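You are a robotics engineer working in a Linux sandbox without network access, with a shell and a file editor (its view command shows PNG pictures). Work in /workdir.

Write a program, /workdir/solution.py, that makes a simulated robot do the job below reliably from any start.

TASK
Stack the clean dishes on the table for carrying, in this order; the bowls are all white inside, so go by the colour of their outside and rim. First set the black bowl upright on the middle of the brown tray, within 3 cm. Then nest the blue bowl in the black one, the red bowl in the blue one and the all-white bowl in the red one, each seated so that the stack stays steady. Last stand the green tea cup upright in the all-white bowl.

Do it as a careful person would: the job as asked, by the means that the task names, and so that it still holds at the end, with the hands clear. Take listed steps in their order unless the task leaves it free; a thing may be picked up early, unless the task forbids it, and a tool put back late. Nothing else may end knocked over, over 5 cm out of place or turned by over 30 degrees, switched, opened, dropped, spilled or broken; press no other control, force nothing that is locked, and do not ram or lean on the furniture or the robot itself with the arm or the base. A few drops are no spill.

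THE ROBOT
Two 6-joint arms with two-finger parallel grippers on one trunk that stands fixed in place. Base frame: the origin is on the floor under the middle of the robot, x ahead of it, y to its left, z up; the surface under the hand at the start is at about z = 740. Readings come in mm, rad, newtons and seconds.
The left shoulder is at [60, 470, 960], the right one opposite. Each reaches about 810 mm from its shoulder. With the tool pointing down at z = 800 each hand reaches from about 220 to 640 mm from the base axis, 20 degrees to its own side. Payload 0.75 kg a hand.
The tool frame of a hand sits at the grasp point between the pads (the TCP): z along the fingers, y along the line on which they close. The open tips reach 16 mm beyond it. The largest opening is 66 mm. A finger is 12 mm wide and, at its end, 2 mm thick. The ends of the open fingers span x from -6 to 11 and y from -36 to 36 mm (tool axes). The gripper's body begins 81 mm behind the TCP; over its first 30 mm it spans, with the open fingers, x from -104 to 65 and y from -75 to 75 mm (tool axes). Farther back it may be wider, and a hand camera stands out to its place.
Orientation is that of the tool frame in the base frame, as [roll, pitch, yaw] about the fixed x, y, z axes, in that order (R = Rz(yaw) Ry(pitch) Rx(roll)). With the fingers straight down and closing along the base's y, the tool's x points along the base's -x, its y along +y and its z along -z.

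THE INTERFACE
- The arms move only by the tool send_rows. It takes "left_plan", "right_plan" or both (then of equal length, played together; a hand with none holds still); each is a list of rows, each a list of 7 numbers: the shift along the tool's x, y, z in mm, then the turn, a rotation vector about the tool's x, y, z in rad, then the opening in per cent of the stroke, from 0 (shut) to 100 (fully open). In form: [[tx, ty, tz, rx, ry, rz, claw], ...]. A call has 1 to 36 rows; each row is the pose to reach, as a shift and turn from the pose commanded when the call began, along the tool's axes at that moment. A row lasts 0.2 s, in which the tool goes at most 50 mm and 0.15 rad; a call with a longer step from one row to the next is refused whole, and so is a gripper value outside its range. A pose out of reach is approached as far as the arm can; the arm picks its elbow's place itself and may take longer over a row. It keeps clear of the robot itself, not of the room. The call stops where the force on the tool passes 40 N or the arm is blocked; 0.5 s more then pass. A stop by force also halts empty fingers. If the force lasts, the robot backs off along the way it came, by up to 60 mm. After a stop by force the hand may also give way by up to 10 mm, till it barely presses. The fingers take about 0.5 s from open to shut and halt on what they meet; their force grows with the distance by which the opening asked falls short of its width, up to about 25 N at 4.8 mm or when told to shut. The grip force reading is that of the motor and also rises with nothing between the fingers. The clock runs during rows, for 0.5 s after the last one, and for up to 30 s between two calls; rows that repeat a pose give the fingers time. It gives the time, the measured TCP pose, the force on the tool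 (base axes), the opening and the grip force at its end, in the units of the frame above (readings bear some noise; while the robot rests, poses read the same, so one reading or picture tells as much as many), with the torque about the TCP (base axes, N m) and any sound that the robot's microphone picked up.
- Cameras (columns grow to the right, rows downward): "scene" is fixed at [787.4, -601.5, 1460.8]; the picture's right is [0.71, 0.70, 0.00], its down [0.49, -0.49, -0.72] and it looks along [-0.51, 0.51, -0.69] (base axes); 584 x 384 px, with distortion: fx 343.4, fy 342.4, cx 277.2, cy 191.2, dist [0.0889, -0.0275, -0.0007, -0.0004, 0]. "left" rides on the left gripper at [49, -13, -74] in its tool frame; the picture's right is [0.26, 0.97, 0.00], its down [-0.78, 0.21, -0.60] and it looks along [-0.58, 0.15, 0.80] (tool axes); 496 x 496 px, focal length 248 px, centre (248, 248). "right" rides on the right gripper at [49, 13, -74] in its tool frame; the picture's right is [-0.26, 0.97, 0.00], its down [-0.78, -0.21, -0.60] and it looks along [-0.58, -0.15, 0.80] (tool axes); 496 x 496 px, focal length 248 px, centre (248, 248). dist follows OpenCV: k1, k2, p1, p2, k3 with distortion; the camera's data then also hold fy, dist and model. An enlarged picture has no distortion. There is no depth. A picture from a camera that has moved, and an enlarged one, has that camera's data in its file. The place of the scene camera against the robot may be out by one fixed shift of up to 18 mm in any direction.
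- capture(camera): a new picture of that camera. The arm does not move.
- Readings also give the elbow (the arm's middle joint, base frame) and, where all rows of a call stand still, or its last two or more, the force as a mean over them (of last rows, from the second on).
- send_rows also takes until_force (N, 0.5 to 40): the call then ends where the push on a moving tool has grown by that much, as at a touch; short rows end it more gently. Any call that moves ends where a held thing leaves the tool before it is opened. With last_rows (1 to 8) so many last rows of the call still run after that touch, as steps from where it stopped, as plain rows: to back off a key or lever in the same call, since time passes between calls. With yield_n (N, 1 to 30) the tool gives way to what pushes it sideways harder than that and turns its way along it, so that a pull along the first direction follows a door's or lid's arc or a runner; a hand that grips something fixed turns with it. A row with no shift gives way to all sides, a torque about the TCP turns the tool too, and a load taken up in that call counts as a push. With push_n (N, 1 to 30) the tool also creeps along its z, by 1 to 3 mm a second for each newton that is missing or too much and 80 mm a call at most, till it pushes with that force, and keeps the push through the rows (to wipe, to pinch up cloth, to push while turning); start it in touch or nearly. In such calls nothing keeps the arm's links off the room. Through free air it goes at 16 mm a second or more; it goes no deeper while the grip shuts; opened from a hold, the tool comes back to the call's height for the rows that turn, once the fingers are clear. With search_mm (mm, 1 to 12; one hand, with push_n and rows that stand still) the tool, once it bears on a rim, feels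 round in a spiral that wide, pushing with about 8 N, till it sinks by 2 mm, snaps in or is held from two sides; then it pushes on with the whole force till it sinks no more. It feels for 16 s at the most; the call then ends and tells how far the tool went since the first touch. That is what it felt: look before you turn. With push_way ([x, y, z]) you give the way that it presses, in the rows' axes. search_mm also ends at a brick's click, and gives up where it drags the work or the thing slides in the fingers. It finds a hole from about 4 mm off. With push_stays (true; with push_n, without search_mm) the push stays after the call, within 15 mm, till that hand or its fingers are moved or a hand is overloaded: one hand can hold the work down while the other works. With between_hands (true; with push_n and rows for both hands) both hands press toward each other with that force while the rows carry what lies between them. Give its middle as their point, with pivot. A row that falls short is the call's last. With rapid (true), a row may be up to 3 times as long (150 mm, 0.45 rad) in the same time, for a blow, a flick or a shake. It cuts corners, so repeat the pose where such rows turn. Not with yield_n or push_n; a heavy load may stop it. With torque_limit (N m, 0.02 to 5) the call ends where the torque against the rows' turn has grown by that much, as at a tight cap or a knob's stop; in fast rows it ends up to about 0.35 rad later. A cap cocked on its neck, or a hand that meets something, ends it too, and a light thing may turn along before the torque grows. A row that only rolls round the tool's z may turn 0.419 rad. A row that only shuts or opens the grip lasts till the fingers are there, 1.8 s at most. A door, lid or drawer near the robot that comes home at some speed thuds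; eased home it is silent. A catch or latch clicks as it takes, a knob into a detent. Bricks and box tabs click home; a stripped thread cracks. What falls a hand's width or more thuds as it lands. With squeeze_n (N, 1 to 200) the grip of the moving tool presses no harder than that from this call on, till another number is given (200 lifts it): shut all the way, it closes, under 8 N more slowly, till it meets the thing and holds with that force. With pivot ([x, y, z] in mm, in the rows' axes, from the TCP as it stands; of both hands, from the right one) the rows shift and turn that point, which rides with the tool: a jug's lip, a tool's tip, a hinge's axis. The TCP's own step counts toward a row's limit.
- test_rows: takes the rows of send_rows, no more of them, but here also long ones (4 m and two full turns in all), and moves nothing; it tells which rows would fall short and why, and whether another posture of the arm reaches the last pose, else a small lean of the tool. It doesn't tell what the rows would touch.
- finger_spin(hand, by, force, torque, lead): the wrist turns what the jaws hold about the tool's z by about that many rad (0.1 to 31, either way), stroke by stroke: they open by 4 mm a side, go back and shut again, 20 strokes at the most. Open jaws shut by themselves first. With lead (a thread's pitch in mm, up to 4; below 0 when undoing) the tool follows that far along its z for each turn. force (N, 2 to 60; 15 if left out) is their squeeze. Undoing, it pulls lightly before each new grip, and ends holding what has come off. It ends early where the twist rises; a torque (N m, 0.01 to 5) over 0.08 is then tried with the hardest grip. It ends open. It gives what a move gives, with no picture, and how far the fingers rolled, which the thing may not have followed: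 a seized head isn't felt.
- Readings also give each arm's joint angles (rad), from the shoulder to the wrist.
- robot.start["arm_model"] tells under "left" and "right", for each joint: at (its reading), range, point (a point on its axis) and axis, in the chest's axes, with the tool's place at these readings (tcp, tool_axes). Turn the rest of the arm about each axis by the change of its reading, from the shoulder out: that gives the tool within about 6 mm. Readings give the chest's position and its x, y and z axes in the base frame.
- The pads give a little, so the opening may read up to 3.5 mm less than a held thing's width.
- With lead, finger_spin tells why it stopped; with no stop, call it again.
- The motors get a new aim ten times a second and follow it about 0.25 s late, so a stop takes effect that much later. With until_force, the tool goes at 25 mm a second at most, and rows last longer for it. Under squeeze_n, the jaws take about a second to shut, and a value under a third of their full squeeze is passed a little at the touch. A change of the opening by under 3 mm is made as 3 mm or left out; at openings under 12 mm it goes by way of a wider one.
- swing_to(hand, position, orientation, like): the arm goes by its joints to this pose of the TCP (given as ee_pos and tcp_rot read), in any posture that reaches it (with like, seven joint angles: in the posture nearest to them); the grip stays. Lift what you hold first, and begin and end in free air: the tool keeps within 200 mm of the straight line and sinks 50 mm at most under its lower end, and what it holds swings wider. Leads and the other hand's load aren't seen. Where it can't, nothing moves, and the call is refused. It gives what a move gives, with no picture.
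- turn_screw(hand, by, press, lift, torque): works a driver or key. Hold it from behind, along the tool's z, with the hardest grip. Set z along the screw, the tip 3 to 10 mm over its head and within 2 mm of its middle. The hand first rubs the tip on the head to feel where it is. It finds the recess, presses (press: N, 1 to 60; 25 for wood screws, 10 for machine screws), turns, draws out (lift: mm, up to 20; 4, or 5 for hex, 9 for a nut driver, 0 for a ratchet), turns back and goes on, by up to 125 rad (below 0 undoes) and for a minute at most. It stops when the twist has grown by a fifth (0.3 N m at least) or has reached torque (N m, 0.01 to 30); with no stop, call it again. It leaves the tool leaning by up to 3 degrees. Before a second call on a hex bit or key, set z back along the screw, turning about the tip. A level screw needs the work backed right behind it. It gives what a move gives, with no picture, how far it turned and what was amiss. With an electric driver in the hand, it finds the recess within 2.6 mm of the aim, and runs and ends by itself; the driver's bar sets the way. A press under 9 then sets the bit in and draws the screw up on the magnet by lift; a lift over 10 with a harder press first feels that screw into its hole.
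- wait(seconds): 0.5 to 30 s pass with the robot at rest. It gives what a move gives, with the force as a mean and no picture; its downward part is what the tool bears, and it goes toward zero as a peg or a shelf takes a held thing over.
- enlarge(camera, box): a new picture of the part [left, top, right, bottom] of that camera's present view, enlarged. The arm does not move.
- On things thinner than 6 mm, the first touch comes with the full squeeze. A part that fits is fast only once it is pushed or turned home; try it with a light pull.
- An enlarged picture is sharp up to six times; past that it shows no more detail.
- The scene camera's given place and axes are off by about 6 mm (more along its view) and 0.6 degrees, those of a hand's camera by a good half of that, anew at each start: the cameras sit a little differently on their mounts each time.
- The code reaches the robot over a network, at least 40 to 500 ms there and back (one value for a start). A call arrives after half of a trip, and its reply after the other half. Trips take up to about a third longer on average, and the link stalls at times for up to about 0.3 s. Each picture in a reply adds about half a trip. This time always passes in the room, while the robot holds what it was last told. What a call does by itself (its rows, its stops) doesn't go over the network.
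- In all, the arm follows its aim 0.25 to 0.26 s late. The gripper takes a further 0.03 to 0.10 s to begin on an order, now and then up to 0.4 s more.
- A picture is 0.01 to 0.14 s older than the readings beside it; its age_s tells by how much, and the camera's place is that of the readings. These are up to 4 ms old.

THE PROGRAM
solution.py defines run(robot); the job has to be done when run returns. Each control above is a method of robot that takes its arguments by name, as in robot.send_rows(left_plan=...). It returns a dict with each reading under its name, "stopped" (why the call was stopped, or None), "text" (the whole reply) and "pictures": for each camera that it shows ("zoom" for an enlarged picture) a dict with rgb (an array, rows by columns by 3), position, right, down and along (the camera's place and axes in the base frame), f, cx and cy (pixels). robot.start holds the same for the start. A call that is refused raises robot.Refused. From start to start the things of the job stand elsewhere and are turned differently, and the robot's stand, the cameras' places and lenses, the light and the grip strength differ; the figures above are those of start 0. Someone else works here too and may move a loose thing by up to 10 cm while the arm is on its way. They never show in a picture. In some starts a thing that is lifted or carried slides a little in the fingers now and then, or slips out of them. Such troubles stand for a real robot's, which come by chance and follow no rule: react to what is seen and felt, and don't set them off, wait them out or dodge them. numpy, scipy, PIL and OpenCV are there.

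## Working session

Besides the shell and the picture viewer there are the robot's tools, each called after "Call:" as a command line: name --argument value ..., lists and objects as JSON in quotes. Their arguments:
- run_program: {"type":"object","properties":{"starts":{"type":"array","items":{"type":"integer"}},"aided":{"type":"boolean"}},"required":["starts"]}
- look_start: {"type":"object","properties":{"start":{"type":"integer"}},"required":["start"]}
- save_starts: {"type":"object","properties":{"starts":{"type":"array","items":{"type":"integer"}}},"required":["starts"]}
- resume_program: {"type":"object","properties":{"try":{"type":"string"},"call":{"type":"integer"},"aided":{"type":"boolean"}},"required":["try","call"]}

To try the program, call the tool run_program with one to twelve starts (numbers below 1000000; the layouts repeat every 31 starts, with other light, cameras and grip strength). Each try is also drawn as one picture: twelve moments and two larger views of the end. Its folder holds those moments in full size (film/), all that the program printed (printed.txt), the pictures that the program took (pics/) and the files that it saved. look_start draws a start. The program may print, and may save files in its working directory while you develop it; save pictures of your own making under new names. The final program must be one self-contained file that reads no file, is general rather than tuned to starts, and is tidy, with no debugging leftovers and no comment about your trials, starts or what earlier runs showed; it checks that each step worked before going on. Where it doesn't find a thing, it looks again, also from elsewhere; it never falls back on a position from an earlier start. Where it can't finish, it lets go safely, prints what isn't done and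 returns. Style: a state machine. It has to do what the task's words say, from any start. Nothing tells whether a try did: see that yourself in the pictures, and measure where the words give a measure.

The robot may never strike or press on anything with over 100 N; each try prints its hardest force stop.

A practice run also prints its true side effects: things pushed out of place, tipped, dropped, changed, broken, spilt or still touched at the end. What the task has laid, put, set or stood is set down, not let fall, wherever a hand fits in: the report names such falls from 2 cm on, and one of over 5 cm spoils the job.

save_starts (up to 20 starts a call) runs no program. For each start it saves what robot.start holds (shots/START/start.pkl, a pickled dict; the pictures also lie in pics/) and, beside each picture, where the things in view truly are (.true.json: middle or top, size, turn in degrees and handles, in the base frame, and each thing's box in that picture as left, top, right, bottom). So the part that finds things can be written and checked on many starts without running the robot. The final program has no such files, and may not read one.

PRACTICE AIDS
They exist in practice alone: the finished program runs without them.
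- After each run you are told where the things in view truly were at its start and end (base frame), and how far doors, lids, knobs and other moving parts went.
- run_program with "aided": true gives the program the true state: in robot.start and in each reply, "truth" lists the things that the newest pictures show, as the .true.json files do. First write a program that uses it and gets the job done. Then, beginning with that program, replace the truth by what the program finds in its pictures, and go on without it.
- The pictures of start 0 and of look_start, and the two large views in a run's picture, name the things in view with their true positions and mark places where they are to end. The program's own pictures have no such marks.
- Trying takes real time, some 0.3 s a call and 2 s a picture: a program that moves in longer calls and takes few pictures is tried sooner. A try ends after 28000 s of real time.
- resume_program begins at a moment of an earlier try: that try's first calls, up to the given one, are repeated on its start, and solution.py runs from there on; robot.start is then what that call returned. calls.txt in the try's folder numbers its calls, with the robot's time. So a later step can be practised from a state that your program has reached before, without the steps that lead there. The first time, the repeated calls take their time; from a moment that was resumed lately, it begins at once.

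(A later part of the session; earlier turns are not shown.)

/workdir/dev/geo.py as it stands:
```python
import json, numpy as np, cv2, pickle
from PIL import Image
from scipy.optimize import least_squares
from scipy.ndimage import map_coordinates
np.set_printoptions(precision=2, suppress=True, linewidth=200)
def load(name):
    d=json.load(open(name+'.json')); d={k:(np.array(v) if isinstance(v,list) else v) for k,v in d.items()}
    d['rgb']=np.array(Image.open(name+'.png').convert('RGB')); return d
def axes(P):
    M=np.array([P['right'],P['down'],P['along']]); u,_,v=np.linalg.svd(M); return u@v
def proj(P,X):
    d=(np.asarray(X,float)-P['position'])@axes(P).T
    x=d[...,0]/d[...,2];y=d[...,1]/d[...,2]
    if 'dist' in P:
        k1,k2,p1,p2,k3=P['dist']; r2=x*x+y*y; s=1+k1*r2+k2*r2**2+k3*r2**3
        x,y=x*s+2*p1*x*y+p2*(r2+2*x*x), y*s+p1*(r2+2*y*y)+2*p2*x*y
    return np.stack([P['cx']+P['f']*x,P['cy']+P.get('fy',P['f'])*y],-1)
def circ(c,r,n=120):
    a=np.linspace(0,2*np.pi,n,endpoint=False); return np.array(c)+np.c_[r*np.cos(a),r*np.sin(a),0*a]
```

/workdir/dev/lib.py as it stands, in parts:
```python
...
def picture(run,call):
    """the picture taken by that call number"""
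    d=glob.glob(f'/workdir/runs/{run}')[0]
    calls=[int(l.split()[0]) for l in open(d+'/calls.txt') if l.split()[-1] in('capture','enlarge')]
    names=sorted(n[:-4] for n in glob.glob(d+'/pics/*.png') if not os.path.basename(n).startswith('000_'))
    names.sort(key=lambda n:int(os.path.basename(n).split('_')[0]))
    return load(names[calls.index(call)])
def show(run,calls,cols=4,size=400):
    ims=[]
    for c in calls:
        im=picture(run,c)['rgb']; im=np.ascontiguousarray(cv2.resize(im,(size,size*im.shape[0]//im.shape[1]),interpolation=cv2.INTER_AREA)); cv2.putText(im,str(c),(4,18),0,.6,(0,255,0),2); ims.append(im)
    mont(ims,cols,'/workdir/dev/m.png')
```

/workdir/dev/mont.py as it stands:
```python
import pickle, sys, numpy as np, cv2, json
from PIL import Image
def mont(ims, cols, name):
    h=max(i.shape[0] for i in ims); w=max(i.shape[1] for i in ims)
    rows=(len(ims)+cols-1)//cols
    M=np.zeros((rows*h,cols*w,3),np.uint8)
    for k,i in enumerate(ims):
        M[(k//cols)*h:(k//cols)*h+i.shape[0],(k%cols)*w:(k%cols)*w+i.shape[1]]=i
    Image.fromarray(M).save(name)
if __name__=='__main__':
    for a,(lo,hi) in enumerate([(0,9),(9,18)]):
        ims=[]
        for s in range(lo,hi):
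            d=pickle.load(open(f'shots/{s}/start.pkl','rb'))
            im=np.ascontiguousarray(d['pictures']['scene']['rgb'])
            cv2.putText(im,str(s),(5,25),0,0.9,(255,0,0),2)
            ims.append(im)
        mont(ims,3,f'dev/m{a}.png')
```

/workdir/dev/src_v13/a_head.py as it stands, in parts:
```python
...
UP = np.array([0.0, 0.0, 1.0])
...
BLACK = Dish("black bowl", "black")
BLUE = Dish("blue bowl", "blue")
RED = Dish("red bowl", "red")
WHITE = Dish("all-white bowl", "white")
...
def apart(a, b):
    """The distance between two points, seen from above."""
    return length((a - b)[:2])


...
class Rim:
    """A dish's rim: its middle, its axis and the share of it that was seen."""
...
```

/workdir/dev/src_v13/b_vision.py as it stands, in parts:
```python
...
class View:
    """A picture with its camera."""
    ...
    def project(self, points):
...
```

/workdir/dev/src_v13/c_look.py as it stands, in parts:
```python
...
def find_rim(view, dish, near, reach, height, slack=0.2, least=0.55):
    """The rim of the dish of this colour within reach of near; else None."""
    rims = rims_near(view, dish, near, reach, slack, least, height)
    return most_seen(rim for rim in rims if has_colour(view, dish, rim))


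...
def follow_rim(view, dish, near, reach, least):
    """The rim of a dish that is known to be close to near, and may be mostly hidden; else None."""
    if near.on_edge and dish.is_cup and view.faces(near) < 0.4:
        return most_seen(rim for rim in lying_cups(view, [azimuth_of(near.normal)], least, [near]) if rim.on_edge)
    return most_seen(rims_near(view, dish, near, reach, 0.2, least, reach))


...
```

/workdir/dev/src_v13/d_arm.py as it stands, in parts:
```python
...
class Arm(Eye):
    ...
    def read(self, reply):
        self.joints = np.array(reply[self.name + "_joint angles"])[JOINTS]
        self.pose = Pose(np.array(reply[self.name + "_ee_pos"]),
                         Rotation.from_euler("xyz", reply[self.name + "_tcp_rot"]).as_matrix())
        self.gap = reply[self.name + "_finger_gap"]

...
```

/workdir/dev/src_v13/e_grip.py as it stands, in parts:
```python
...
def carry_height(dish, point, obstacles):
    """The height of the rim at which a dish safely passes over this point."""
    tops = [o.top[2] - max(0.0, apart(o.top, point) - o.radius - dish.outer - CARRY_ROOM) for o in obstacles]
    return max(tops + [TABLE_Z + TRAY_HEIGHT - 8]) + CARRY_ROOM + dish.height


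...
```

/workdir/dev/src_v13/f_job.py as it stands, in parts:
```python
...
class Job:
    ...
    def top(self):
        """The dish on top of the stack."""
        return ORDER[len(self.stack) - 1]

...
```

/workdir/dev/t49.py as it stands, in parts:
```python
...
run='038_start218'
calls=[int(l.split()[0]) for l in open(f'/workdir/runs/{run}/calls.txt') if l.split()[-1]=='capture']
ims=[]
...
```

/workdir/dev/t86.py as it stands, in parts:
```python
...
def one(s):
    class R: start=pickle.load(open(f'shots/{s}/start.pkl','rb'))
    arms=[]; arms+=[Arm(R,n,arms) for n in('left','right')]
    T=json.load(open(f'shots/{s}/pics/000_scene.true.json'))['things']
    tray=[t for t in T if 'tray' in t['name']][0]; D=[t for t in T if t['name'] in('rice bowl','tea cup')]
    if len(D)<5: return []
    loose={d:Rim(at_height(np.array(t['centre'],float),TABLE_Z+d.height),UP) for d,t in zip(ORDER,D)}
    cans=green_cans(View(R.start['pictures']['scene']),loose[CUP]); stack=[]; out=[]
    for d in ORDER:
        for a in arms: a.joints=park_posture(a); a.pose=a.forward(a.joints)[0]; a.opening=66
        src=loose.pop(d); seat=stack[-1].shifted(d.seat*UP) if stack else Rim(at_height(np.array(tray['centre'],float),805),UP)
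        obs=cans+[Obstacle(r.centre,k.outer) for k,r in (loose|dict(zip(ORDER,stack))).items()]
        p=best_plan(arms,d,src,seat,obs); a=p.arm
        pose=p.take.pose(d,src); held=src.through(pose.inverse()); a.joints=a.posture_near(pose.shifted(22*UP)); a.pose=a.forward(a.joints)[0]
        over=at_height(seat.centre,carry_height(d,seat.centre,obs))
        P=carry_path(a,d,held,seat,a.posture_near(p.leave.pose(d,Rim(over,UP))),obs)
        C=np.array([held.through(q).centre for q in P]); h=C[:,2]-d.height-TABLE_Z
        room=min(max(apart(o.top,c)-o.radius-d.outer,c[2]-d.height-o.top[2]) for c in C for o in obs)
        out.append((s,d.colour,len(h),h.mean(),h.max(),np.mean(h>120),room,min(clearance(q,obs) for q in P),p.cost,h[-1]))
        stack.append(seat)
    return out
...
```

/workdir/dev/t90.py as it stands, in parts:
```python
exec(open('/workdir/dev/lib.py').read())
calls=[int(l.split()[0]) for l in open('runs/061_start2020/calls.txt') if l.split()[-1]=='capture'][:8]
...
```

View /workdir/dev/m.png

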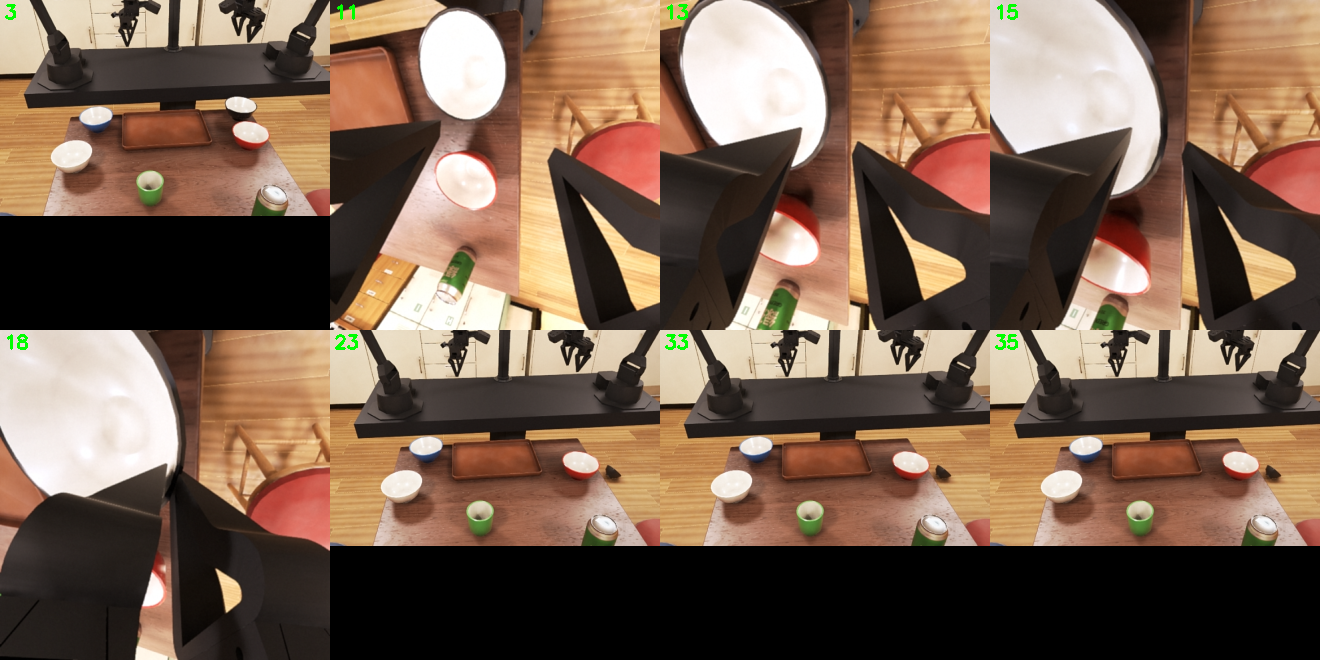

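View /workdir/runs/061_start2020/film.png

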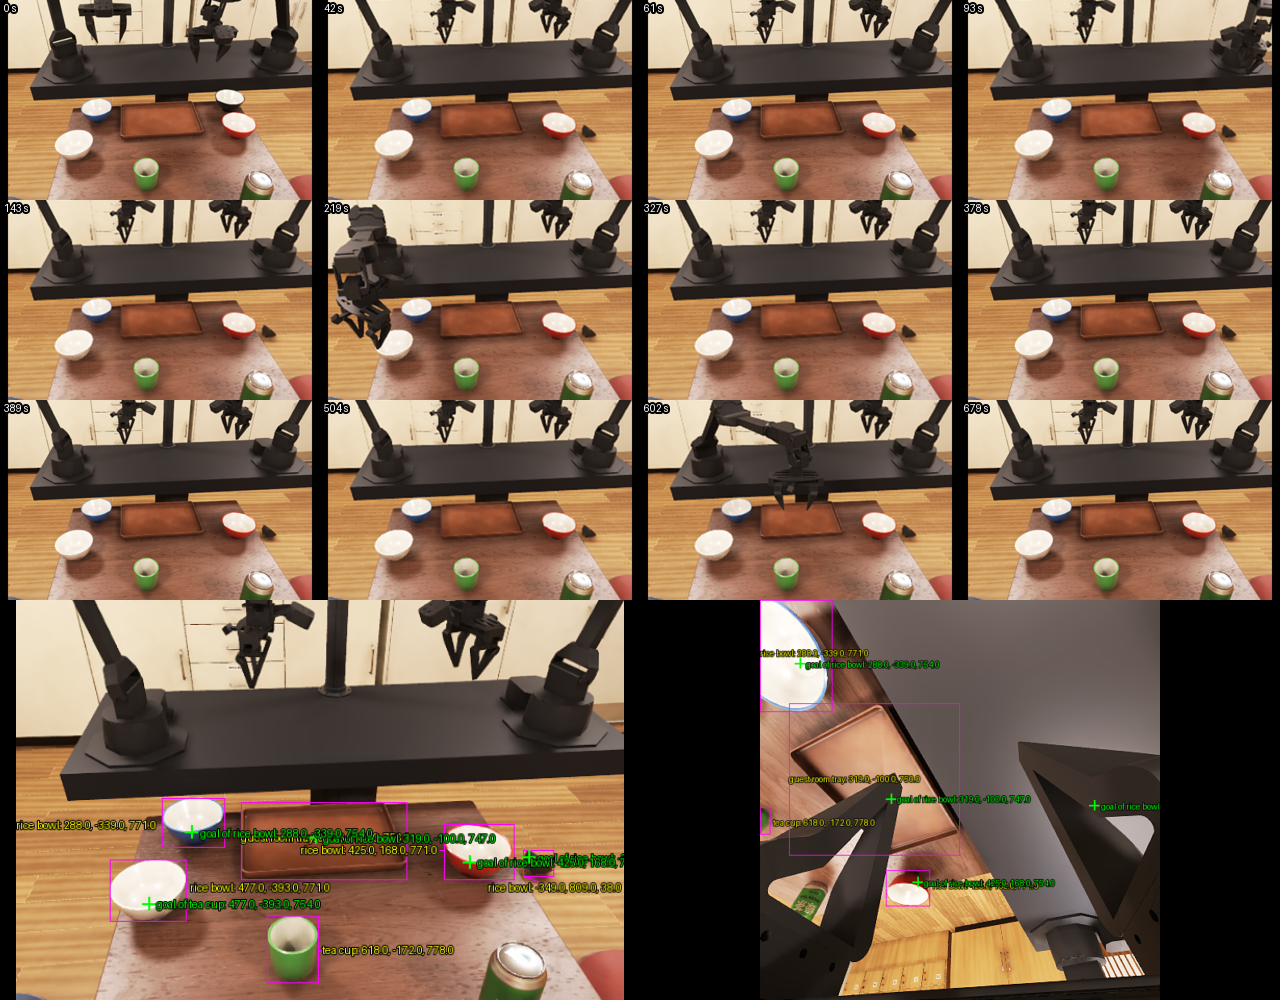

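```bash
cd /workdir && mkdir -p dev/try_foot && sed 's/apart(o.top, point) - o.radius - dish.outer - CARRY_ROOM/apart(o.top, point) - o.radius - dish.foot - CARRY_ROOM/' src/e_grip.py > dev/try_foot/e_grip.py && diff src/e_grip.py dev/try_foot/e_grip.py; python - <<'EOF'
s=open('dev/t86.py').read()
s=s.replace("room=min(max(apart(o.top,c)-o.radius-d.outer,c[2]-d.height-o.top[2]) for c in C for o in obs)",
"room=min((np.hypot(a,b) if min(a,b)>0 else max(a,b)) for c in C[4:] for o in obs for a,b in [(apart(o.top,c)-o.radius-r,c[2]-k-o.top[2]) for k,r in d.profile])")
open('dev/t86.py','w').write(s)
EOF
python dev/t86.py; echo; python dev/t86.py try_foot
```

```text
282c282
<     tops = [o.top[2] - max(0.0, apart(o.top, point) - o.radius - dish.outer - CARRY_ROOM) for o in obstacles]
---
>     tops = [o.top[2] - max(0.0, apart(o.top, point) - o.radius - dish.foot - CARRY_ROOM) for o in obstacles]
black 31 rows 29 mean h 57 max h [47. 79. 96.] share>120 0.00 dish room [45. 63.] hand room [62. 65.] cost 0.51 end [47. 96.]
blue 31 rows 33 mean h 79 max h [100. 100. 100.] share>120 0.00 dish room [35. 35.] hand room [58. 63.] cost 0.51 end [100. 100.]
red 31 rows 22 mean h 87 max h [117. 117. 117.] share>120 0.00 dish room [34. 35.] hand room [65. 65.] cost 0.23 end [117. 117.]
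white 31 rows 22 mean h 97 max h [134. 134. 134.] share>120 0.45 dish room [35. 35.] hand room [65. 65.] cost 0.40 end [134. 134.]
green 31 rows 22 mean h 104 max h [151. 151. 151.] share>120 0.50 dish room [35. 35.] hand room [33. 65.] cost 2.15 end [151. 151.]

black 31 rows 29 mean h 51 max h [47. 47. 95.] share>120 0.00 dish room [45. 52.] hand room [62. 65.] cost 0.51 end [47. 95.]
blue 31 rows 33 mean h 72 max h [100. 100. 100.] share>120 0.00 dish room [35. 35.] hand room [57. 60.] cost 0.51 end [100. 100.]
red 31 rows 22 mean h 80 max h [117. 117. 117.] share>120 0.00 dish room [34. 35.] hand room [51. 65.] cost 0.23 end [117. 117.]
white 31 rows 22 mean h 89 max h [134. 134. 134.] share>120 0.39 dish room [35. 35.] hand room [65. 65.] cost 0.40 end [134. 134.]
green 31 rows 22 mean h 102 max h [151. 151. 151.] share>120 0.48 dish room [35. 35.] hand room [32. 64.] cost 2.15 end [151. 151.]
```

```bash
cd /workdir && cat > dev/t91.py <<'EOF'
"""hand pictures round each 'fingers don't get round' setback: the last picture before the first extra survey"""
exec(open('/workdir/dev/lib.py').read())
ims=[]
for s in (2016,2018,2022,2024,2026,2027):
    run=f'061_start{s}'
    C=[(int(l.split()[0]),l.split()[-1]) for l in open(f'runs/{run}/calls.txt')]
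    caps=[c for c,k in C if k=='capture']; scene=[c for c in caps if 'dist' in picture(run,c)]
    gaps=[(b-a,a,b) for a,b in zip(scene,scene[1:]) if b-a<24 and len([c for c in caps if a<c<b]) in (2,3,4) and C[b][1]=='enlarge']
    print(s,gaps)
    _,a,b=min(gaps); mid=[c for c in caps if a<c<b][-2:]
    for c in [a]+mid+[b]:
        im=picture(run,c)['rgb']; im=np.ascontiguousarray(cv2.resize(im,(330,220),interpolation=cv2.INTER_AREA)); cv2.putText(im,f'{s} #{c}',(4,18),0,.6,(0,255,0),2); ims.append(im)
mont(ims,4,'dev/m.png')
EOF
python dev/t91.py
```

```text
2016 [(18, 89, 107)]
2018 [(14, 3, 17)]
2022 [(14, 3, 17)]
2024 [(16, 123, 139)]
2026 [(17, 123, 140)]
2027 [(14, 3, 17)]
```

View /workdir/dev/m.png

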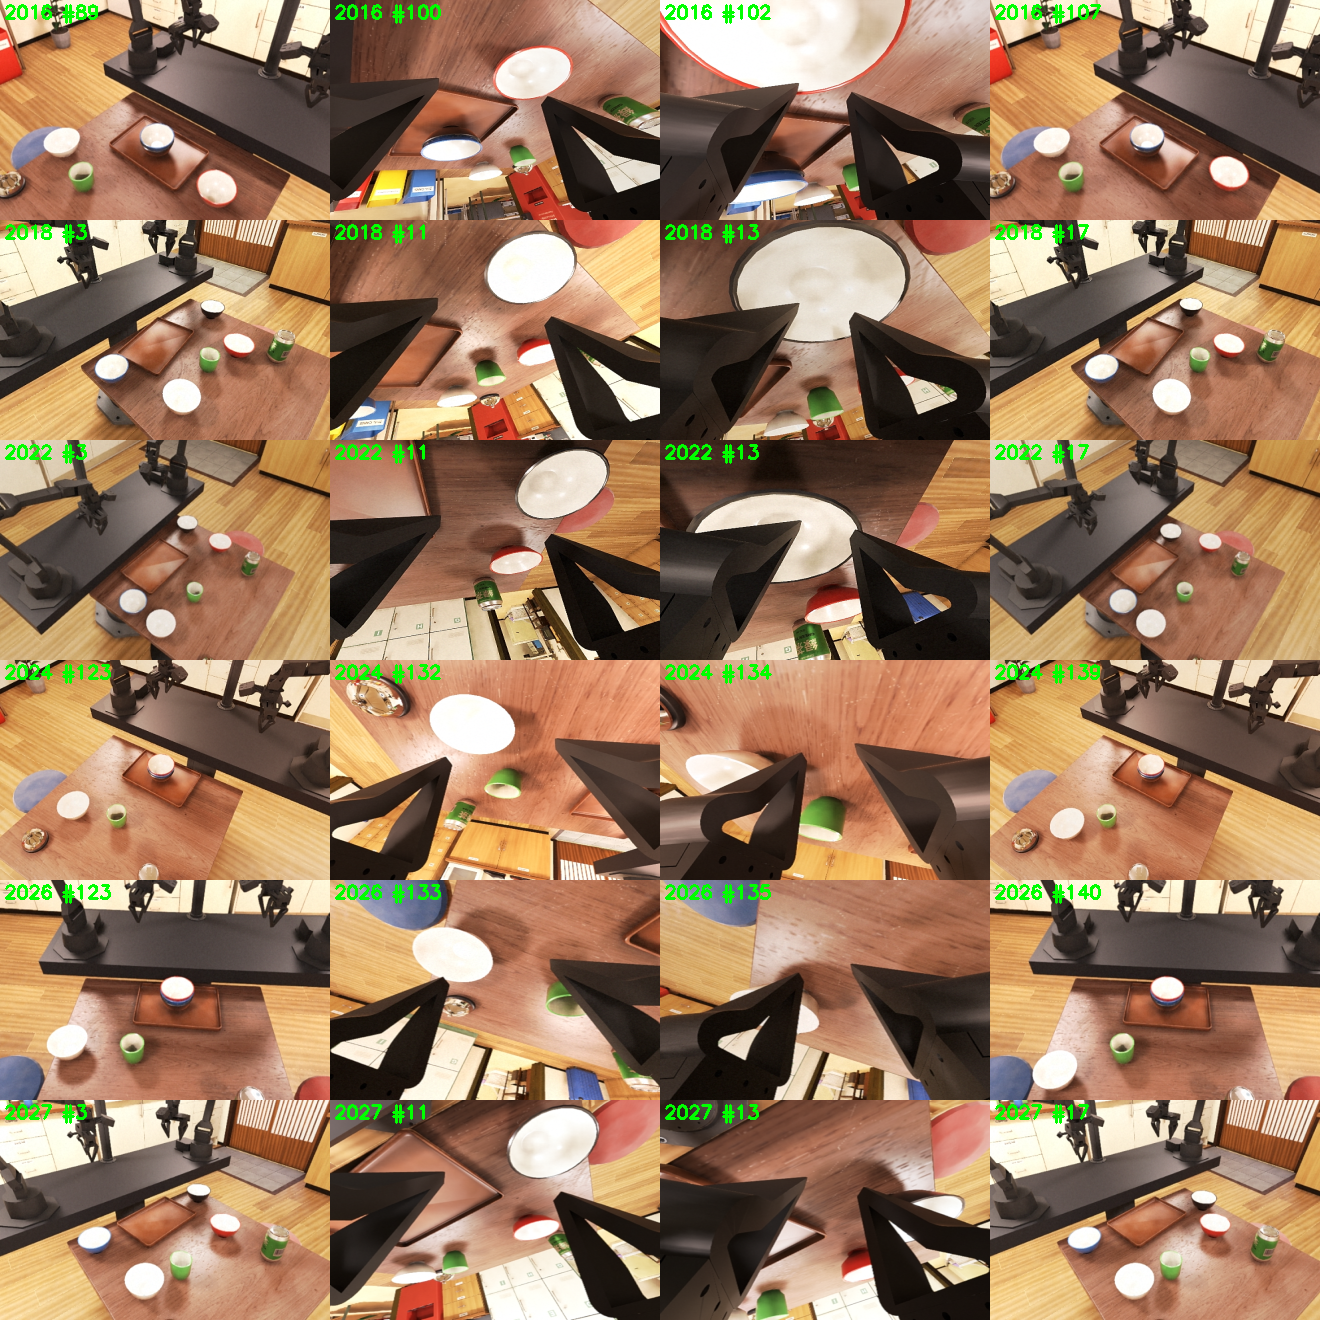

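```bash
cd /workdir && cp dev/try_foot/e_grip.py src/e_grip.py && cp -r src dev/src_v14 && sh dev/build.sh && python dev/lint.py; awk 'length>120' solution.py; diff solution.py dev/final_v13.py; cp solution.py dev/final_v14.py; md5sum solution.py
```

```text
once ['__matmul__']
view {'picture'}
pose {'dish'}
1916
1295c1295
<     tops = [o.top[2] - max(0.0, apart(o.top, point) - o.radius - dish.foot - CARRY_ROOM) for o in obstacles]
---
>     tops = [o.top[2] - max(0.0, apart(o.top, point) - o.radius - dish.outer - CARRY_ROOM) for o in obstacles]
615297aa5202c2fd1988ce3653eb10b3  solution.py
```

Call:
run_program --starts '[3020,3021,3022,3023,3024,3025,3026,3027,3028,3029,3030,3031]' --aided false

```text
start 3020: the program ran to its end; ended at 343 s after 227 calls; force stops 0; side effects: none; picture: runs/062_start3020/film.png
truly, at the start (base frame, mm): rice bowl middle [285.0, 187.0, 771.0], turned -166.0 degrees; guest room tray middle [303.0, -50.0, 750.0], turned -90.0 degrees; rice bowl middle [322.0, -330.0, 771.0], turned -178.0 degrees; rice bowl middle [494.0, 163.0, 771.0], turned -177.0 degrees; rice bowl middle [498.0, -252.0, 771.0], turned 179.0 degrees; tea cup middle [539.0, 45.0, 778.0], turned -168.0 degrees
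truly, at the end (base frame, mm): rice bowl middle [311.0, -55.0, 775.0], turned -114.0 degrees; guest room tray middle [303.0, -50.0, 750.0], turned -90.0 degrees; rice bowl middle [311.0, -55.0, 795.0], turned 112.0 degrees; rice bowl middle [311.0, -55.0, 816.0], turned 126.0 degrees; rice bowl middle [311.0, -55.0, 830.0], turned -90.0 degrees; tea cup middle [311.0, -56.0, 848.0], turned 141.0 degrees
Setback: the fingers don't get round the blue bowl's rim.
Done: the four bowls are nested on the tray and the cup stands in the top one.

start 3021: the program ran to its end; ended at 544 s after 269 calls; force stops 0; side effects: none; picture: runs/062_start3021/film.png
truly, at the start (base frame, mm): rice bowl middle [373.0, 331.0, 771.0], turned 6.0 degrees; guest room tray middle [320.0, 100.0, 750.0], turned -90.0 degrees; rice bowl middle [299.0, -197.0, 771.0], turned 1.0 degrees; rice bowl middle [543.0, 323.0, 771.0], turned 29.0 degrees; rice bowl middle [496.0, -161.0, 771.0], turned -37.0 degrees; tea cup middle [563.0, 48.0, 778.0], turned -94.0 degrees; drink can middle [720.0, 300.0, 801.0], turned -60.0 degrees
truly, at the end (base frame, mm): rice bowl middle [328.0, 102.0, 775.0], turned 171.0 degrees; guest room tray middle [320.0, 99.0, 750.0], turned -90.0 degrees; rice bowl middle [328.0, 102.0, 788.0], turned -45.0 degrees; rice bowl middle [328.0, 102.0, 801.0], turned -81.0 degrees; rice bowl middle [328.0, 102.0, 815.0], turned -45.0 degrees; tea cup middle [329.0, 103.0, 833.0], turned -62.0 degrees
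Setback: the all-white bowl isn't seated.
Setback: the fingers don't get round the green tea cup's rim.
Done: the four bowls are nested on the tray and the cup stands in the top one.

start 3022: the program ran to its end; ended at 351 s after 237 calls; force stops 0; side effects: none; picture: runs/062_start3022/film.png
truly, at the start (base frame, mm): rice bowl middle [277.0, 264.0, 771.0], turned -133.0 degrees; guest room tray middle [313.0, 14.0, 750.0], turned -173.0 degrees; rice bowl middle [251.0, -226.0, 771.0], turned 7.0 degrees; rice bowl middle [430.0, 235.0, 771.0], turned -3.0 degrees; rice bowl middle [490.0, -217.0, 771.0], turned -71.0 degrees; tea cup middle [530.0, 62.0, 778.0], turned 11.0 degrees; drink can middle [720.0, 200.0, 801.0], turned -60.0 degrees
truly, at the end (base frame, mm): rice bowl middle [312.0, 10.0, 775.0], turned 94.0 degrees; guest room tray middle [314.0, 12.0, 750.0], turned -173.0 degrees; rice bowl middle [312.0, 11.0, 796.0], turned -69.0 degrees; rice bowl middle [312.0, 10.0, 818.0], turned -85.0 degrees; rice bowl middle [312.0, 10.0, 837.0], turned -56.0 degrees; tea cup middle [311.0, 10.0, 855.0], turned -81.0 degrees
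Setback: the fingers don't get round the all-white bowl's rim.
Setback: a move was stopped (stopped in row 10 (right hand): the held thing left the tool; the commanded pose is now the measured one).
Done: the four bowls are nested on the tray and the cup stands in the top one.

start 3023: the program ran to its end; ended at 307 s after 218 calls; force stops 0; side effects: none; picture: runs/062_start3023/film.png
truly, at the start (base frame, mm): rice bowl middle [310.0, 156.0, 771.0], turned -4.0 degrees; guest room tray middle [305.0, -100.0, 750.0], turned -90.0 degrees; rice bowl middle [304.0, -345.0, 771.0], turned -95.0 degrees; rice bowl middle [548.0, 110.0, 771.0], turned 41.0 degrees; rice bowl middle [557.0, -337.0, 771.0], turned -140.0 degrees; tea cup middle [543.0, -71.0, 778.0], turned -105.0 degrees; drink can middle [720.0, 100.0, 801.0], turned -60.0 degrees
truly, at the end (base frame, mm): rice bowl middle [308.0, -99.0, 775.0], turned -113.0 degrees; guest room tray middle [305.0, -100.0, 750.0], turned -90.0 degrees; rice bowl middle [308.0, -99.0, 788.0], turned 31.0 degrees; rice bowl middle [309.0, -99.0, 808.0], turned 22.0 degrees; rice bowl middle [308.0, -99.0, 821.0], turned -122.0 degrees; tea cup middle [309.0, -98.0, 839.0], turned -25.0 degrees
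Setback: the fingers don't get round the red bowl's rim.
Done: the four bowls are nested on the tray and the cup stands in the top one.

start 3024: the program ran to its end; ended at 312 s after 196 calls; force stops 0; side effects: none; picture: runs/062_start3024/film.png
truly, at the start (base frame, mm): rice bowl middle [322.0, 329.0, 771.0], turned -40.0 degrees; guest room tray middle [358.0, 36.0, 750.0], turned -4.0 degrees; rice bowl middle [341.0, -188.0, 771.0], turned -140.0 degrees; rice bowl middle [519.0, 309.0, 771.0], turned 38.0 degrees; rice bowl middle [583.0, -187.0, 771.0], turned -15.0 degrees; tea cup middle [626.0, 131.0, 778.0], turned -135.0 degrees; drink can middle [720.0, 300.0, 801.0], turned -60.0 degrees
truly, at the end (base frame, mm): rice bowl middle [358.0, 34.0, 775.0], turned -146.0 degrees; guest room tray middle [358.0, 36.0, 750.0], turned -4.0 degrees; rice bowl middle [358.0, 35.0, 794.0], turned -67.0 degrees; rice bowl middle [358.0, 34.0, 813.0], turned -59.0 degrees; rice bowl middle [358.0, 34.0, 826.0], turned 13.0 degrees; tea cup middle [358.0, 33.0, 844.0], turned 145.0 degrees
Done: the four bowls are nested on the tray and the cup stands in the top one.

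start 3025: the program ran to its end; ended at 331 s after 203 calls; force stops 0; side effects: none; picture: runs/062_start3025/film.png
truly, at the start (base frame, mm): rice bowl middle [264.0, 390.0, 771.0], turned 32.0 degrees; guest room tray middle [323.0, 100.0, 750.0], turned -90.0 degrees; rice bowl middle [276.0, -182.0, 771.0], turned -150.0 degrees; rice bowl middle [480.0, 383.0, 771.0], turned 148.0 degrees; rice bowl middle [522.0, -32.0, 771.0], turned -105.0 degrees; tea cup middle [622.0, 118.0, 778.0], turned 153.0 degrees
truly, at the end (base frame, mm): rice bowl middle [327.0, 96.0, 775.0], turned 163.0 degrees; guest room tray middle [323.0, 99.0, 750.0], turned -90.0 degrees; rice bowl middle [327.0, 96.0, 793.0], turned 156.0 degrees; rice bowl middle [327.0, 96.0, 812.0], turned 41.0 degrees; rice bowl middle [327.0, 96.0, 834.0], turned -85.0 degrees; tea cup middle [327.0, 95.0, 852.0], turned 73.0 degrees
Done: the four bowls are nested on the tray and the cup stands in the top one.

start 3026: the program ran to its end; ended at 345 s after 235 calls; force stops 0; side effects: none; picture: runs/062_start3026/film.png
truly, at the start (base frame, mm): rice bowl middle [340.0, 308.0, 771.0], turned -90.0 degrees; guest room tray middle [370.0, 95.0, 750.0], turned 176.0 degrees; rice bowl middle [267.0, -181.0, 771.0], turned 26.0 degrees; rice bowl middle [581.0, 299.0, 771.0], turned 73.0 degrees; rice bowl middle [494.0, -124.0, 771.0], turned 38.0 degrees; tea cup middle [610.0, 48.0, 778.0], turned -76.0 degrees; drink can middle [720.0, 200.0, 801.0], turned -60.0 degrees
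truly, at the end (base frame, mm): rice bowl middle [369.0, 86.0, 775.0], turned 162.0 degrees; guest room tray middle [370.0, 94.0, 750.0], turned 176.0 degrees; rice bowl middle [369.0, 86.0, 796.0], turned -30.0 degrees; rice bowl middle [369.0, 86.0, 809.0], turned 6.0 degrees; rice bowl middle [369.0, 86.0, 823.0], turned 78.0 degrees; tea cup middle [368.0, 85.0, 841.0], turned -145.0 degrees
Setback: a move was stopped (stopped in row 10 (right hand): the held thing left the tool; the commanded pose is now the measured one).
Done: the four bowls are nested on the tray and the cup stands in the top one.

start 3027: the program ran to its end; ended at 389 s after 218 calls; force stops 0; side effects: none; picture: runs/062_start3027/film.png
truly, at the start (base frame, mm): rice bowl middle [319.0, 333.0, 771.0], turned 92.0 degrees; guest room tray middle [371.0, 85.0, 750.0], turned -86.0 degrees; rice bowl middle [284.0, -173.0, 771.0], turned -152.0 degrees; rice bowl middle [559.0, 333.0, 771.0], turned 147.0 degrees; rice bowl middle [518.0, -189.0, 771.0], turned 92.0 degrees; tea cup middle [572.0, 95.0, 778.0], turned -88.0 degrees; drink can middle [720.0, 300.0, 801.0], turned -60.0 degrees
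truly, at the end (base frame, mm): rice bowl middle [368.0, 84.0, 775.0], turned -59.0 degrees; guest room tray middle [371.0, 85.0, 750.0], turned -86.0 degrees; rice bowl middle [368.0, 84.0, 788.0], turned 157.0 degrees; rice bowl middle [368.0, 84.0, 809.0], turned 73.0 degrees; rice bowl middle [368.0, 84.0, 831.0], turned 91.0 degrees; tea cup middle [368.0, 83.0, 849.0], turned -131.0 degrees
Setback: the fingers don't get round the black bowl's rim.
Done: the four bowls are nested on the tray and the cup stands in the top one.

start 3028: the program ran to its end; ended at 331 s after 204 calls; force stops 0; side effects: none; picture: runs/062_start3028/film.png
truly, at the start (base frame, mm): rice bowl middle [363.0, 301.0, 771.0], turned 176.0 degrees; guest room tray middle [407.0, 0.0, 750.0], turned -90.0 degrees; rice bowl middle [362.0, -282.0, 771.0], turned 177.0 degrees; rice bowl middle [530.0, 253.0, 771.0], turned -22.0 degrees; rice bowl middle [520.0, -274.0, 771.0], turned -160.0 degrees; tea cup middle [570.0, 0.0, 778.0], turned 167.0 degrees
truly, at the end (base frame, mm): rice bowl middle [409.0, -2.0, 775.0], turned -146.0 degrees; guest room tray middle [407.0, 0.0, 750.0], turned -90.0 degrees; rice bowl middle [409.0, -2.0, 788.0], turned -110.0 degrees; rice bowl middle [409.0, -2.0, 801.0], turned -38.0 degrees; rice bowl middle [409.0, -2.0, 815.0], turned -74.0 degrees; tea cup middle [411.0, -2.0, 833.0], turned 128.0 degrees
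Done: the four bowls are nested on the tray and the cup stands in the top one.

start 3029: the program ran to its end; ended at 323 s after 214 calls; force stops 0; side effects: none; picture: runs/062_start3029/film.png
truly, at the start (base frame, mm): rice bowl middle [344.0, 250.0, 771.0], turned -163.0 degrees; guest room tray middle [350.0, -11.0, 750.0], turned -90.0 degrees; rice bowl middle [343.0, -313.0, 771.0], turned 11.0 degrees; rice bowl middle [548.0, 145.0, 771.0], turned 93.0 degrees; rice bowl middle [540.0, -209.0, 771.0], turned -11.0 degrees; tea cup middle [574.0, -52.0, 778.0], turned 142.0 degrees; drink can middle [670.0, 150.0, 801.0], turned -60.0 degrees; desk bell middle [750.0, -271.0, 771.0], turned -90.0 degrees
truly, at the end (base frame, mm): rice bowl middle [349.0, -15.0, 775.0], turned -78.0 degrees; guest room tray middle [350.0, -11.0, 750.0], turned -90.0 degrees; rice bowl middle [349.0, -15.0, 788.0], turned 102.0 degrees; rice bowl middle [349.0, -15.0, 801.0], turned 66.0 degrees; rice bowl middle [349.0, -15.0, 822.0], turned 41.0 degrees; tea cup middle [348.0, -13.0, 840.0], turned -145.0 degrees
Setback: the fingers don't get round the black bowl's rim.
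Done: the four bowls are nested on the tray and the cup stands in the top one.

start 3030: the program ran to its end; ended at 539 s after 320 calls; force stops 0; side effects: none; picture: runs/062_start3030/film.png
truly, at the start (base frame, mm): rice bowl middle [275.0, 306.0, 771.0], turned 161.0 degrees; guest room tray middle [299.0, 50.0, 750.0], turned -90.0 degrees; rice bowl middle [296.0, -211.0, 771.0], turned 178.0 degrees; rice bowl middle [516.0, 299.0, 771.0], turned 113.0 degrees; rice bowl middle [506.0, -180.0, 771.0], turned 172.0 degrees; tea cup middle [623.0, 64.0, 778.0], turned -75.0 degrees; desk bell middle [699.0, -210.0, 771.0], turned -90.0 degrees
truly, at the end (base frame, mm): rice bowl middle [300.0, 46.0, 775.0], turned -15.0 degrees; guest room tray middle [299.0, 51.0, 750.0], turned -90.0 degrees; rice bowl middle [300.0, 46.0, 788.0], turned -51.0 degrees; rice bowl middle [300.0, 46.0, 801.0], turned 21.0 degrees; rice bowl middle [300.0, 46.0, 815.0], turned 165.0 degrees; tea cup middle [300.0, 45.0, 833.0], turned -152.0 degrees
Setback: the black bowl is off the tray's middle.
Setback: the blue bowl isn't where it was seen.
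Setback: the blue bowl isn't where it was seen.
Setback: the blue bowl isn't where it was seen.
Done: the four bowls are nested on the tray and the cup stands in the top one.

start 3031: the program ran to its end; ended at 310 s after 202 calls; force stops 0; side effects: none; picture: runs/062_start3031/film.png
truly, at the start (base frame, mm): rice bowl middle [301.0, 361.0, 771.0], turned 49.0 degrees; guest room tray middle [344.0, 72.0, 750.0], turned -180.0 degrees; rice bowl middle [336.0, -128.0, 771.0], turned 96.0 degrees; rice bowl middle [540.0, 371.0, 771.0], turned 79.0 degrees; rice bowl middle [595.0, -109.0, 771.0], turned 68.0 degrees; tea cup middle [584.0, 154.0, 778.0], turned 131.0 degrees
truly, at the end (base frame, mm): rice bowl middle [349.0, 65.0, 775.0], turned -71.0 degrees; guest room tray middle [344.0, 72.0, 750.0], turned -180.0 degrees; rice bowl middle [350.0, 65.0, 796.0], turned 166.0 degrees; rice bowl middle [350.0, 65.0, 817.0], turned -26.0 degrees; rice bowl middle [349.0, 64.0, 840.0], turned 99.0 degrees; tea cup middle [350.0, 63.0, 858.0], turned 40.0 degrees
Done: the four bowls are nested on the tray and the cup stands in the top one.
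```

```bash
cd /workdir && cat > dev/t92.py <<'EOF'
exec(open('/workdir/dev/lib.py').read())
run='062_start3030'
C=[(int(l.split()[0]),l.split()[-1]) for l in open(f'runs/{run}/calls.txt')]
caps=[c for c,k in C if k=='capture' and 45<c<200 and 'dist' not in picture(run,c)]
print(caps); show(run,caps[:15],5,280)
EOF
python dev/t92.py
```

```text
[52, 54, 56, 59, 61, 113, 116, 130, 133, 147, 151, 166, 169, 171, 173, 176, 179]
```

View /workdir/dev/m.png

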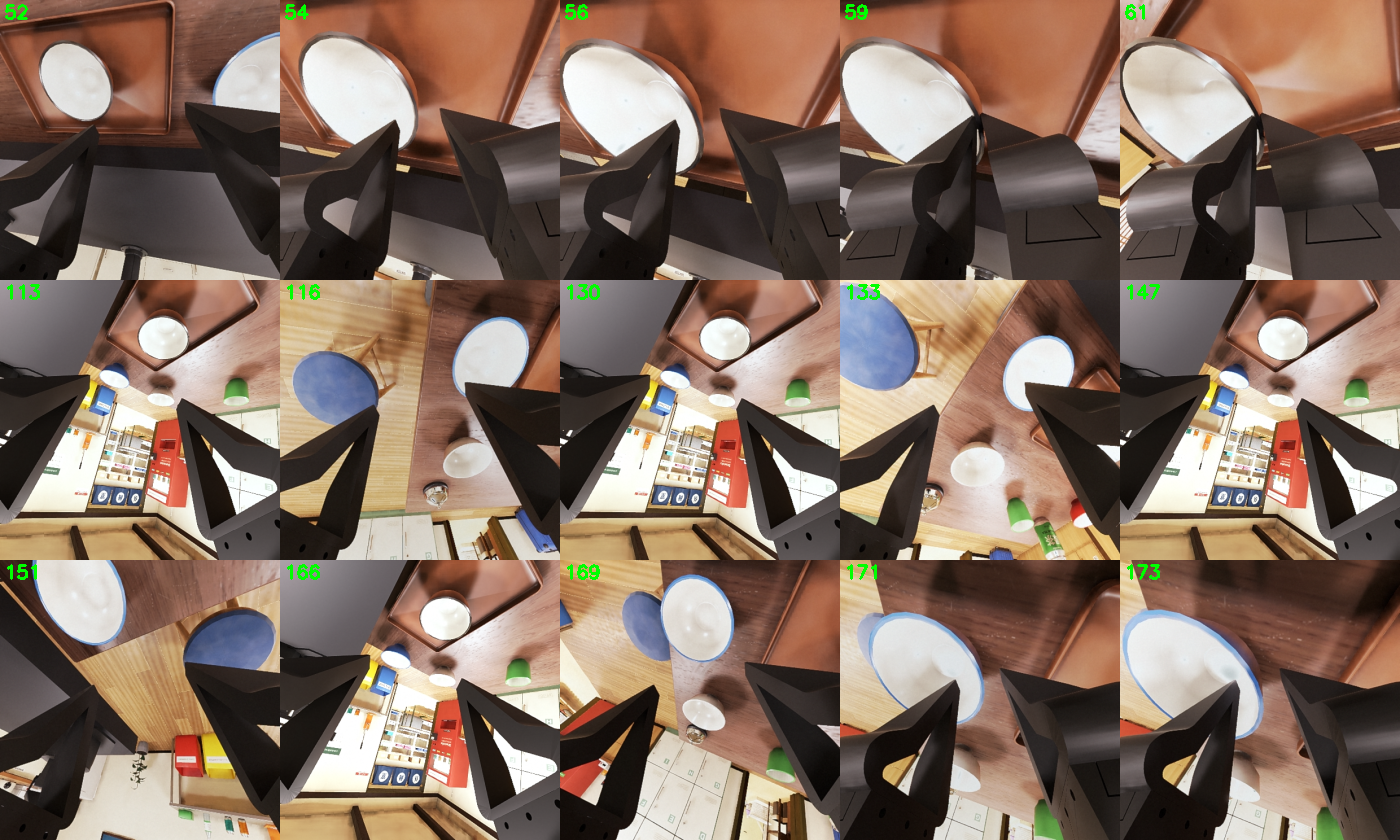

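```bash
cd /workdir && cat > dev/t93.py <<'EOF'
exec(open('/workdir/dev/lib.py').read())
run='062_start3030'
true=np.array([296,-211,800.5])
C=[(int(l.split()[0]),l.split()[-1]) for l in open(f'runs/{run}/calls.txt')]
for c in (116,133,151,169):
    v=View(picture(run,c)); r=follow_rim(v,BLUE,Rim(true,UP),100,.45)
    print(c,'hand',r and (r.centre-true,r.normal,r.seen),'cam',v.pos)
    for reach in (45,):
        r=follow_rim(v,BLUE,Rim(true,UP),reach,.45); print('   from the truth',reach,r and r.centre-true)
for c,k in C:
    if k=='enlarge' and (c<10 or 100<c<130):
        P=picture(run,c); v=View(P)
        if v.pos[2]>1200:
            for d,t in ((BLUE,true),(BLACK,np.array([275,306,800.5])),(BLACK,np.array([300,46,805])),(WHITE,np.array([506,-180,800.5])),(RED,np.array([516,299,800.5]))):
                if np.abs(v.project(t)-v.size/2).max()<110:
                    r=find_rim(v,d,Rim(t,UP),70,60); print(c,'scene',d.colour,r and (r.centre-t,round(r.tilt,2),r.seen),v.pos)
print(' '.join(f'{c}{k[0]}' for c,k in C[:116]))
EOF
python dev/t93.py
```

```text
116 hand (array([14.75, 28.09, 24.21]), array([ 0.01, -0.15,  0.99]), 0.7222222222222222) cam [ 274.1 -341.  1012.8]
   from the truth 45 None
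133 hand (array([ 7.66, 34.55, 21.76]), array([ 0.02, -0.15,  0.99]), 0.7708333333333334) cam [ 328.9 -333.9 1015.1]
   from the truth 45 [ 7.67 34.59 21.71]
151 hand (array([-3.63, 32.87, 17.51]), array([ 0.04, -0.14,  0.99]), 0.6736111111111112) cam [ 419.3 -219.8 1002.3]
   from the truth 45 [-3.63 32.87 17.51]
169 hand (array([-35.11,  12.87, -12.68]), array([ 0.12, -0.1 ,  0.99]), 0.9375) cam [ 210.3 -126.1 1003.2]
   from the truth 45 [-35.11  12.87 -12.68]
4 scene blue (array([-10.32, -25.28,  17.15]), 0.02, 0.9027777777777778) [ 921.2 -198.4 1519. ]
5 scene white (array([-14.57, -24.81,  11.  ]), 0.02, 0.8125) [ 921.2 -198.4 1519. ]
6 scene black (array([-14.09, -28.24,   6.4 ]), 0.02, 0.8472222222222222) [ 921.2 -198.4 1519. ]
7 scene red (array([-16.04, -26.42,   2.66]), 0.02, 0.9375) [ 921.2 -198.4 1519. ]
9 scene black None [ 921.2 -198.4 1519. ]
101 scene red (array([-16.41, -26.01,   1.94]), 0.02, 0.9305555555555556) [ 921.2 -198.4 1519. ]
103 scene black (array([ -9.44, -21.24,  13.43]), 0.02, 0.8888888888888888) [ 921.2 -198.4 1519. ]
105 scene blue (array([-10.77, -25.35,  16.72]), 0.02, 0.9166666666666666) [ 921.2 -198.4 1519. ]
106 scene black (array([-11.97, -20.33,  10.4 ]), 0.02, 0.9236111111111112) [ 921.2 -198.4 1519. ]
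107 scene white (array([-14.23, -24.84,  11.54]), 0.02, 0.8194444444444444) [ 921.2 -198.4 1519. ]
108 scene red (array([-16.51, -25.9 ,   1.78]), 0.02, 0.9305555555555556) [ 921.2 -198.4 1519. ]
110 scene black (array([ -9.31, -21.3 ,  13.61]), 0.02, 0.8888888888888888) [ 921.2 -198.4 1519. ]
111 scene black (array([-10.84, -20.73,  11.64]), 0.02, 0.8125) [ 921.2 -198.4 1519. ]
122 scene blue (array([-10.84, -25.35,  16.66]), 0.02, 0.9097222222222222) [ 921.2 -198.4 1519. ]
123 scene black (array([-12.09, -20.28,  10.27]), 0.02, 0.8888888888888888) [ 921.2 -198.4 1519. ]
124 scene white (array([-14.17, -24.83,  11.63]), 0.02, 0.8194444444444444) [ 921.2 -198.4 1519. ]
125 scene red (array([-16.52, -25.89,   1.73]), 0.02, 0.9305555555555556) [ 921.2 -198.4 1519. ]
127 scene black (array([ -9.42, -21.25,  13.46]), 0.02, 0.8888888888888888) [ 921.2 -198.4 1519. ]
128 scene black (array([-10.14, -21.09,  12.52]), 0.02, 0.8055555555555556) [ 921.2 -198.4 1519. ]
1s 2s 3c 4e 5e 6e 7e 8e 9e 10s 11c 12s 13c 14s 15c 16s 17s 18c 19s 20s 21c 22c 23e 24e 25s 26e 27s 28e 29s 30e 31s 32s 33s 34s 35s 36s 37s 38s 39e 40s 41s 42s 43s 44c 45e 46e 47e 48e 49e 50e 51s 52c 53s 54c 55s 56c 57s 58s 59c 60s 61c 62c 63e 64e 65s 66e 67s 68e 69s 70e 71s 72e 73s 74s 75s 76s 77e 78s 79e 80s 81e 82s 83e 84s 85e 86s 87s 88s 89s 90s 91s 92e 93s 94s 95s 96s 97c 98e 99e 100e 101e 102e 103e 104c 105e 106e 107e 108e 109e 110e 111e 112s 113c 114e 115s 116c
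```

```bash
cd /workdir && cat > dev/t94.py <<'EOF'
exec(open('/workdir/dev/lib.py').read())
run='062_start3021'
C=[(int(l.split()[0]),l.split()[-1]) for l in open(f'runs/{run}/calls.txt')]
print(' '.join(f'{c}{k[0]}' for c,k in C[115:]))
pics=[c for c,k in C if k in('capture','enlarge') and 128<c<215]
pics=[c for c in pics if picture(run,c)['position'][2]<1200]
print(pics); show(run,pics[:24],6,230)
EOF
python dev/t94.py
```

```text
116e 117s 118s 119s 120s 121e 122s 123c 124e 125e 126e 127e 128e 129e 130s 131c 132e 133s 134c 135s 136c 137s 138c 139s 140c 141s 142s 143c 144s 145c 146e 147e 148s 149e 150s 151e 152s 153e 154s 155s 156s 157s 158e 159s 160s 161s 162s 163e 164s 165c 166e 167e 168e 169e 170s 171c 172e 173s 174c 175s 176c 177s 178c 179s 180s 181c 182s 183c 184e 185e 186s 187e 188s 189e 190s 191s 192s 193s 194e 195s 196s 197s 198s 199e 200s 201c 202e 203e 204e 205e 206c 207e 208e 209e 210s 211c 212e 213s 214s 215c 216s 217c 218s 219s 220s 221s 222s 223c 224e 225e 226e 227s 228c 229e 230s 231s 232c 233s 234c 235s 236c 237s 238c 239s 240c 241s 242s 243c 244s 245c 246e 247e 248s 249e 250s 251e 252s 253e 254s 255s 256s 257s 258s 259s 260e 261s 262s 263s 264s 265e 266s 267c 268e 269e
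[131, 132, 134, 136, 138, 140, 143, 145, 146, 147, 149, 151, 153, 158, 163, 171, 172, 174, 176, 178, 181, 183, 184, 185, 187, 189, 194, 199, 211, 212]
```

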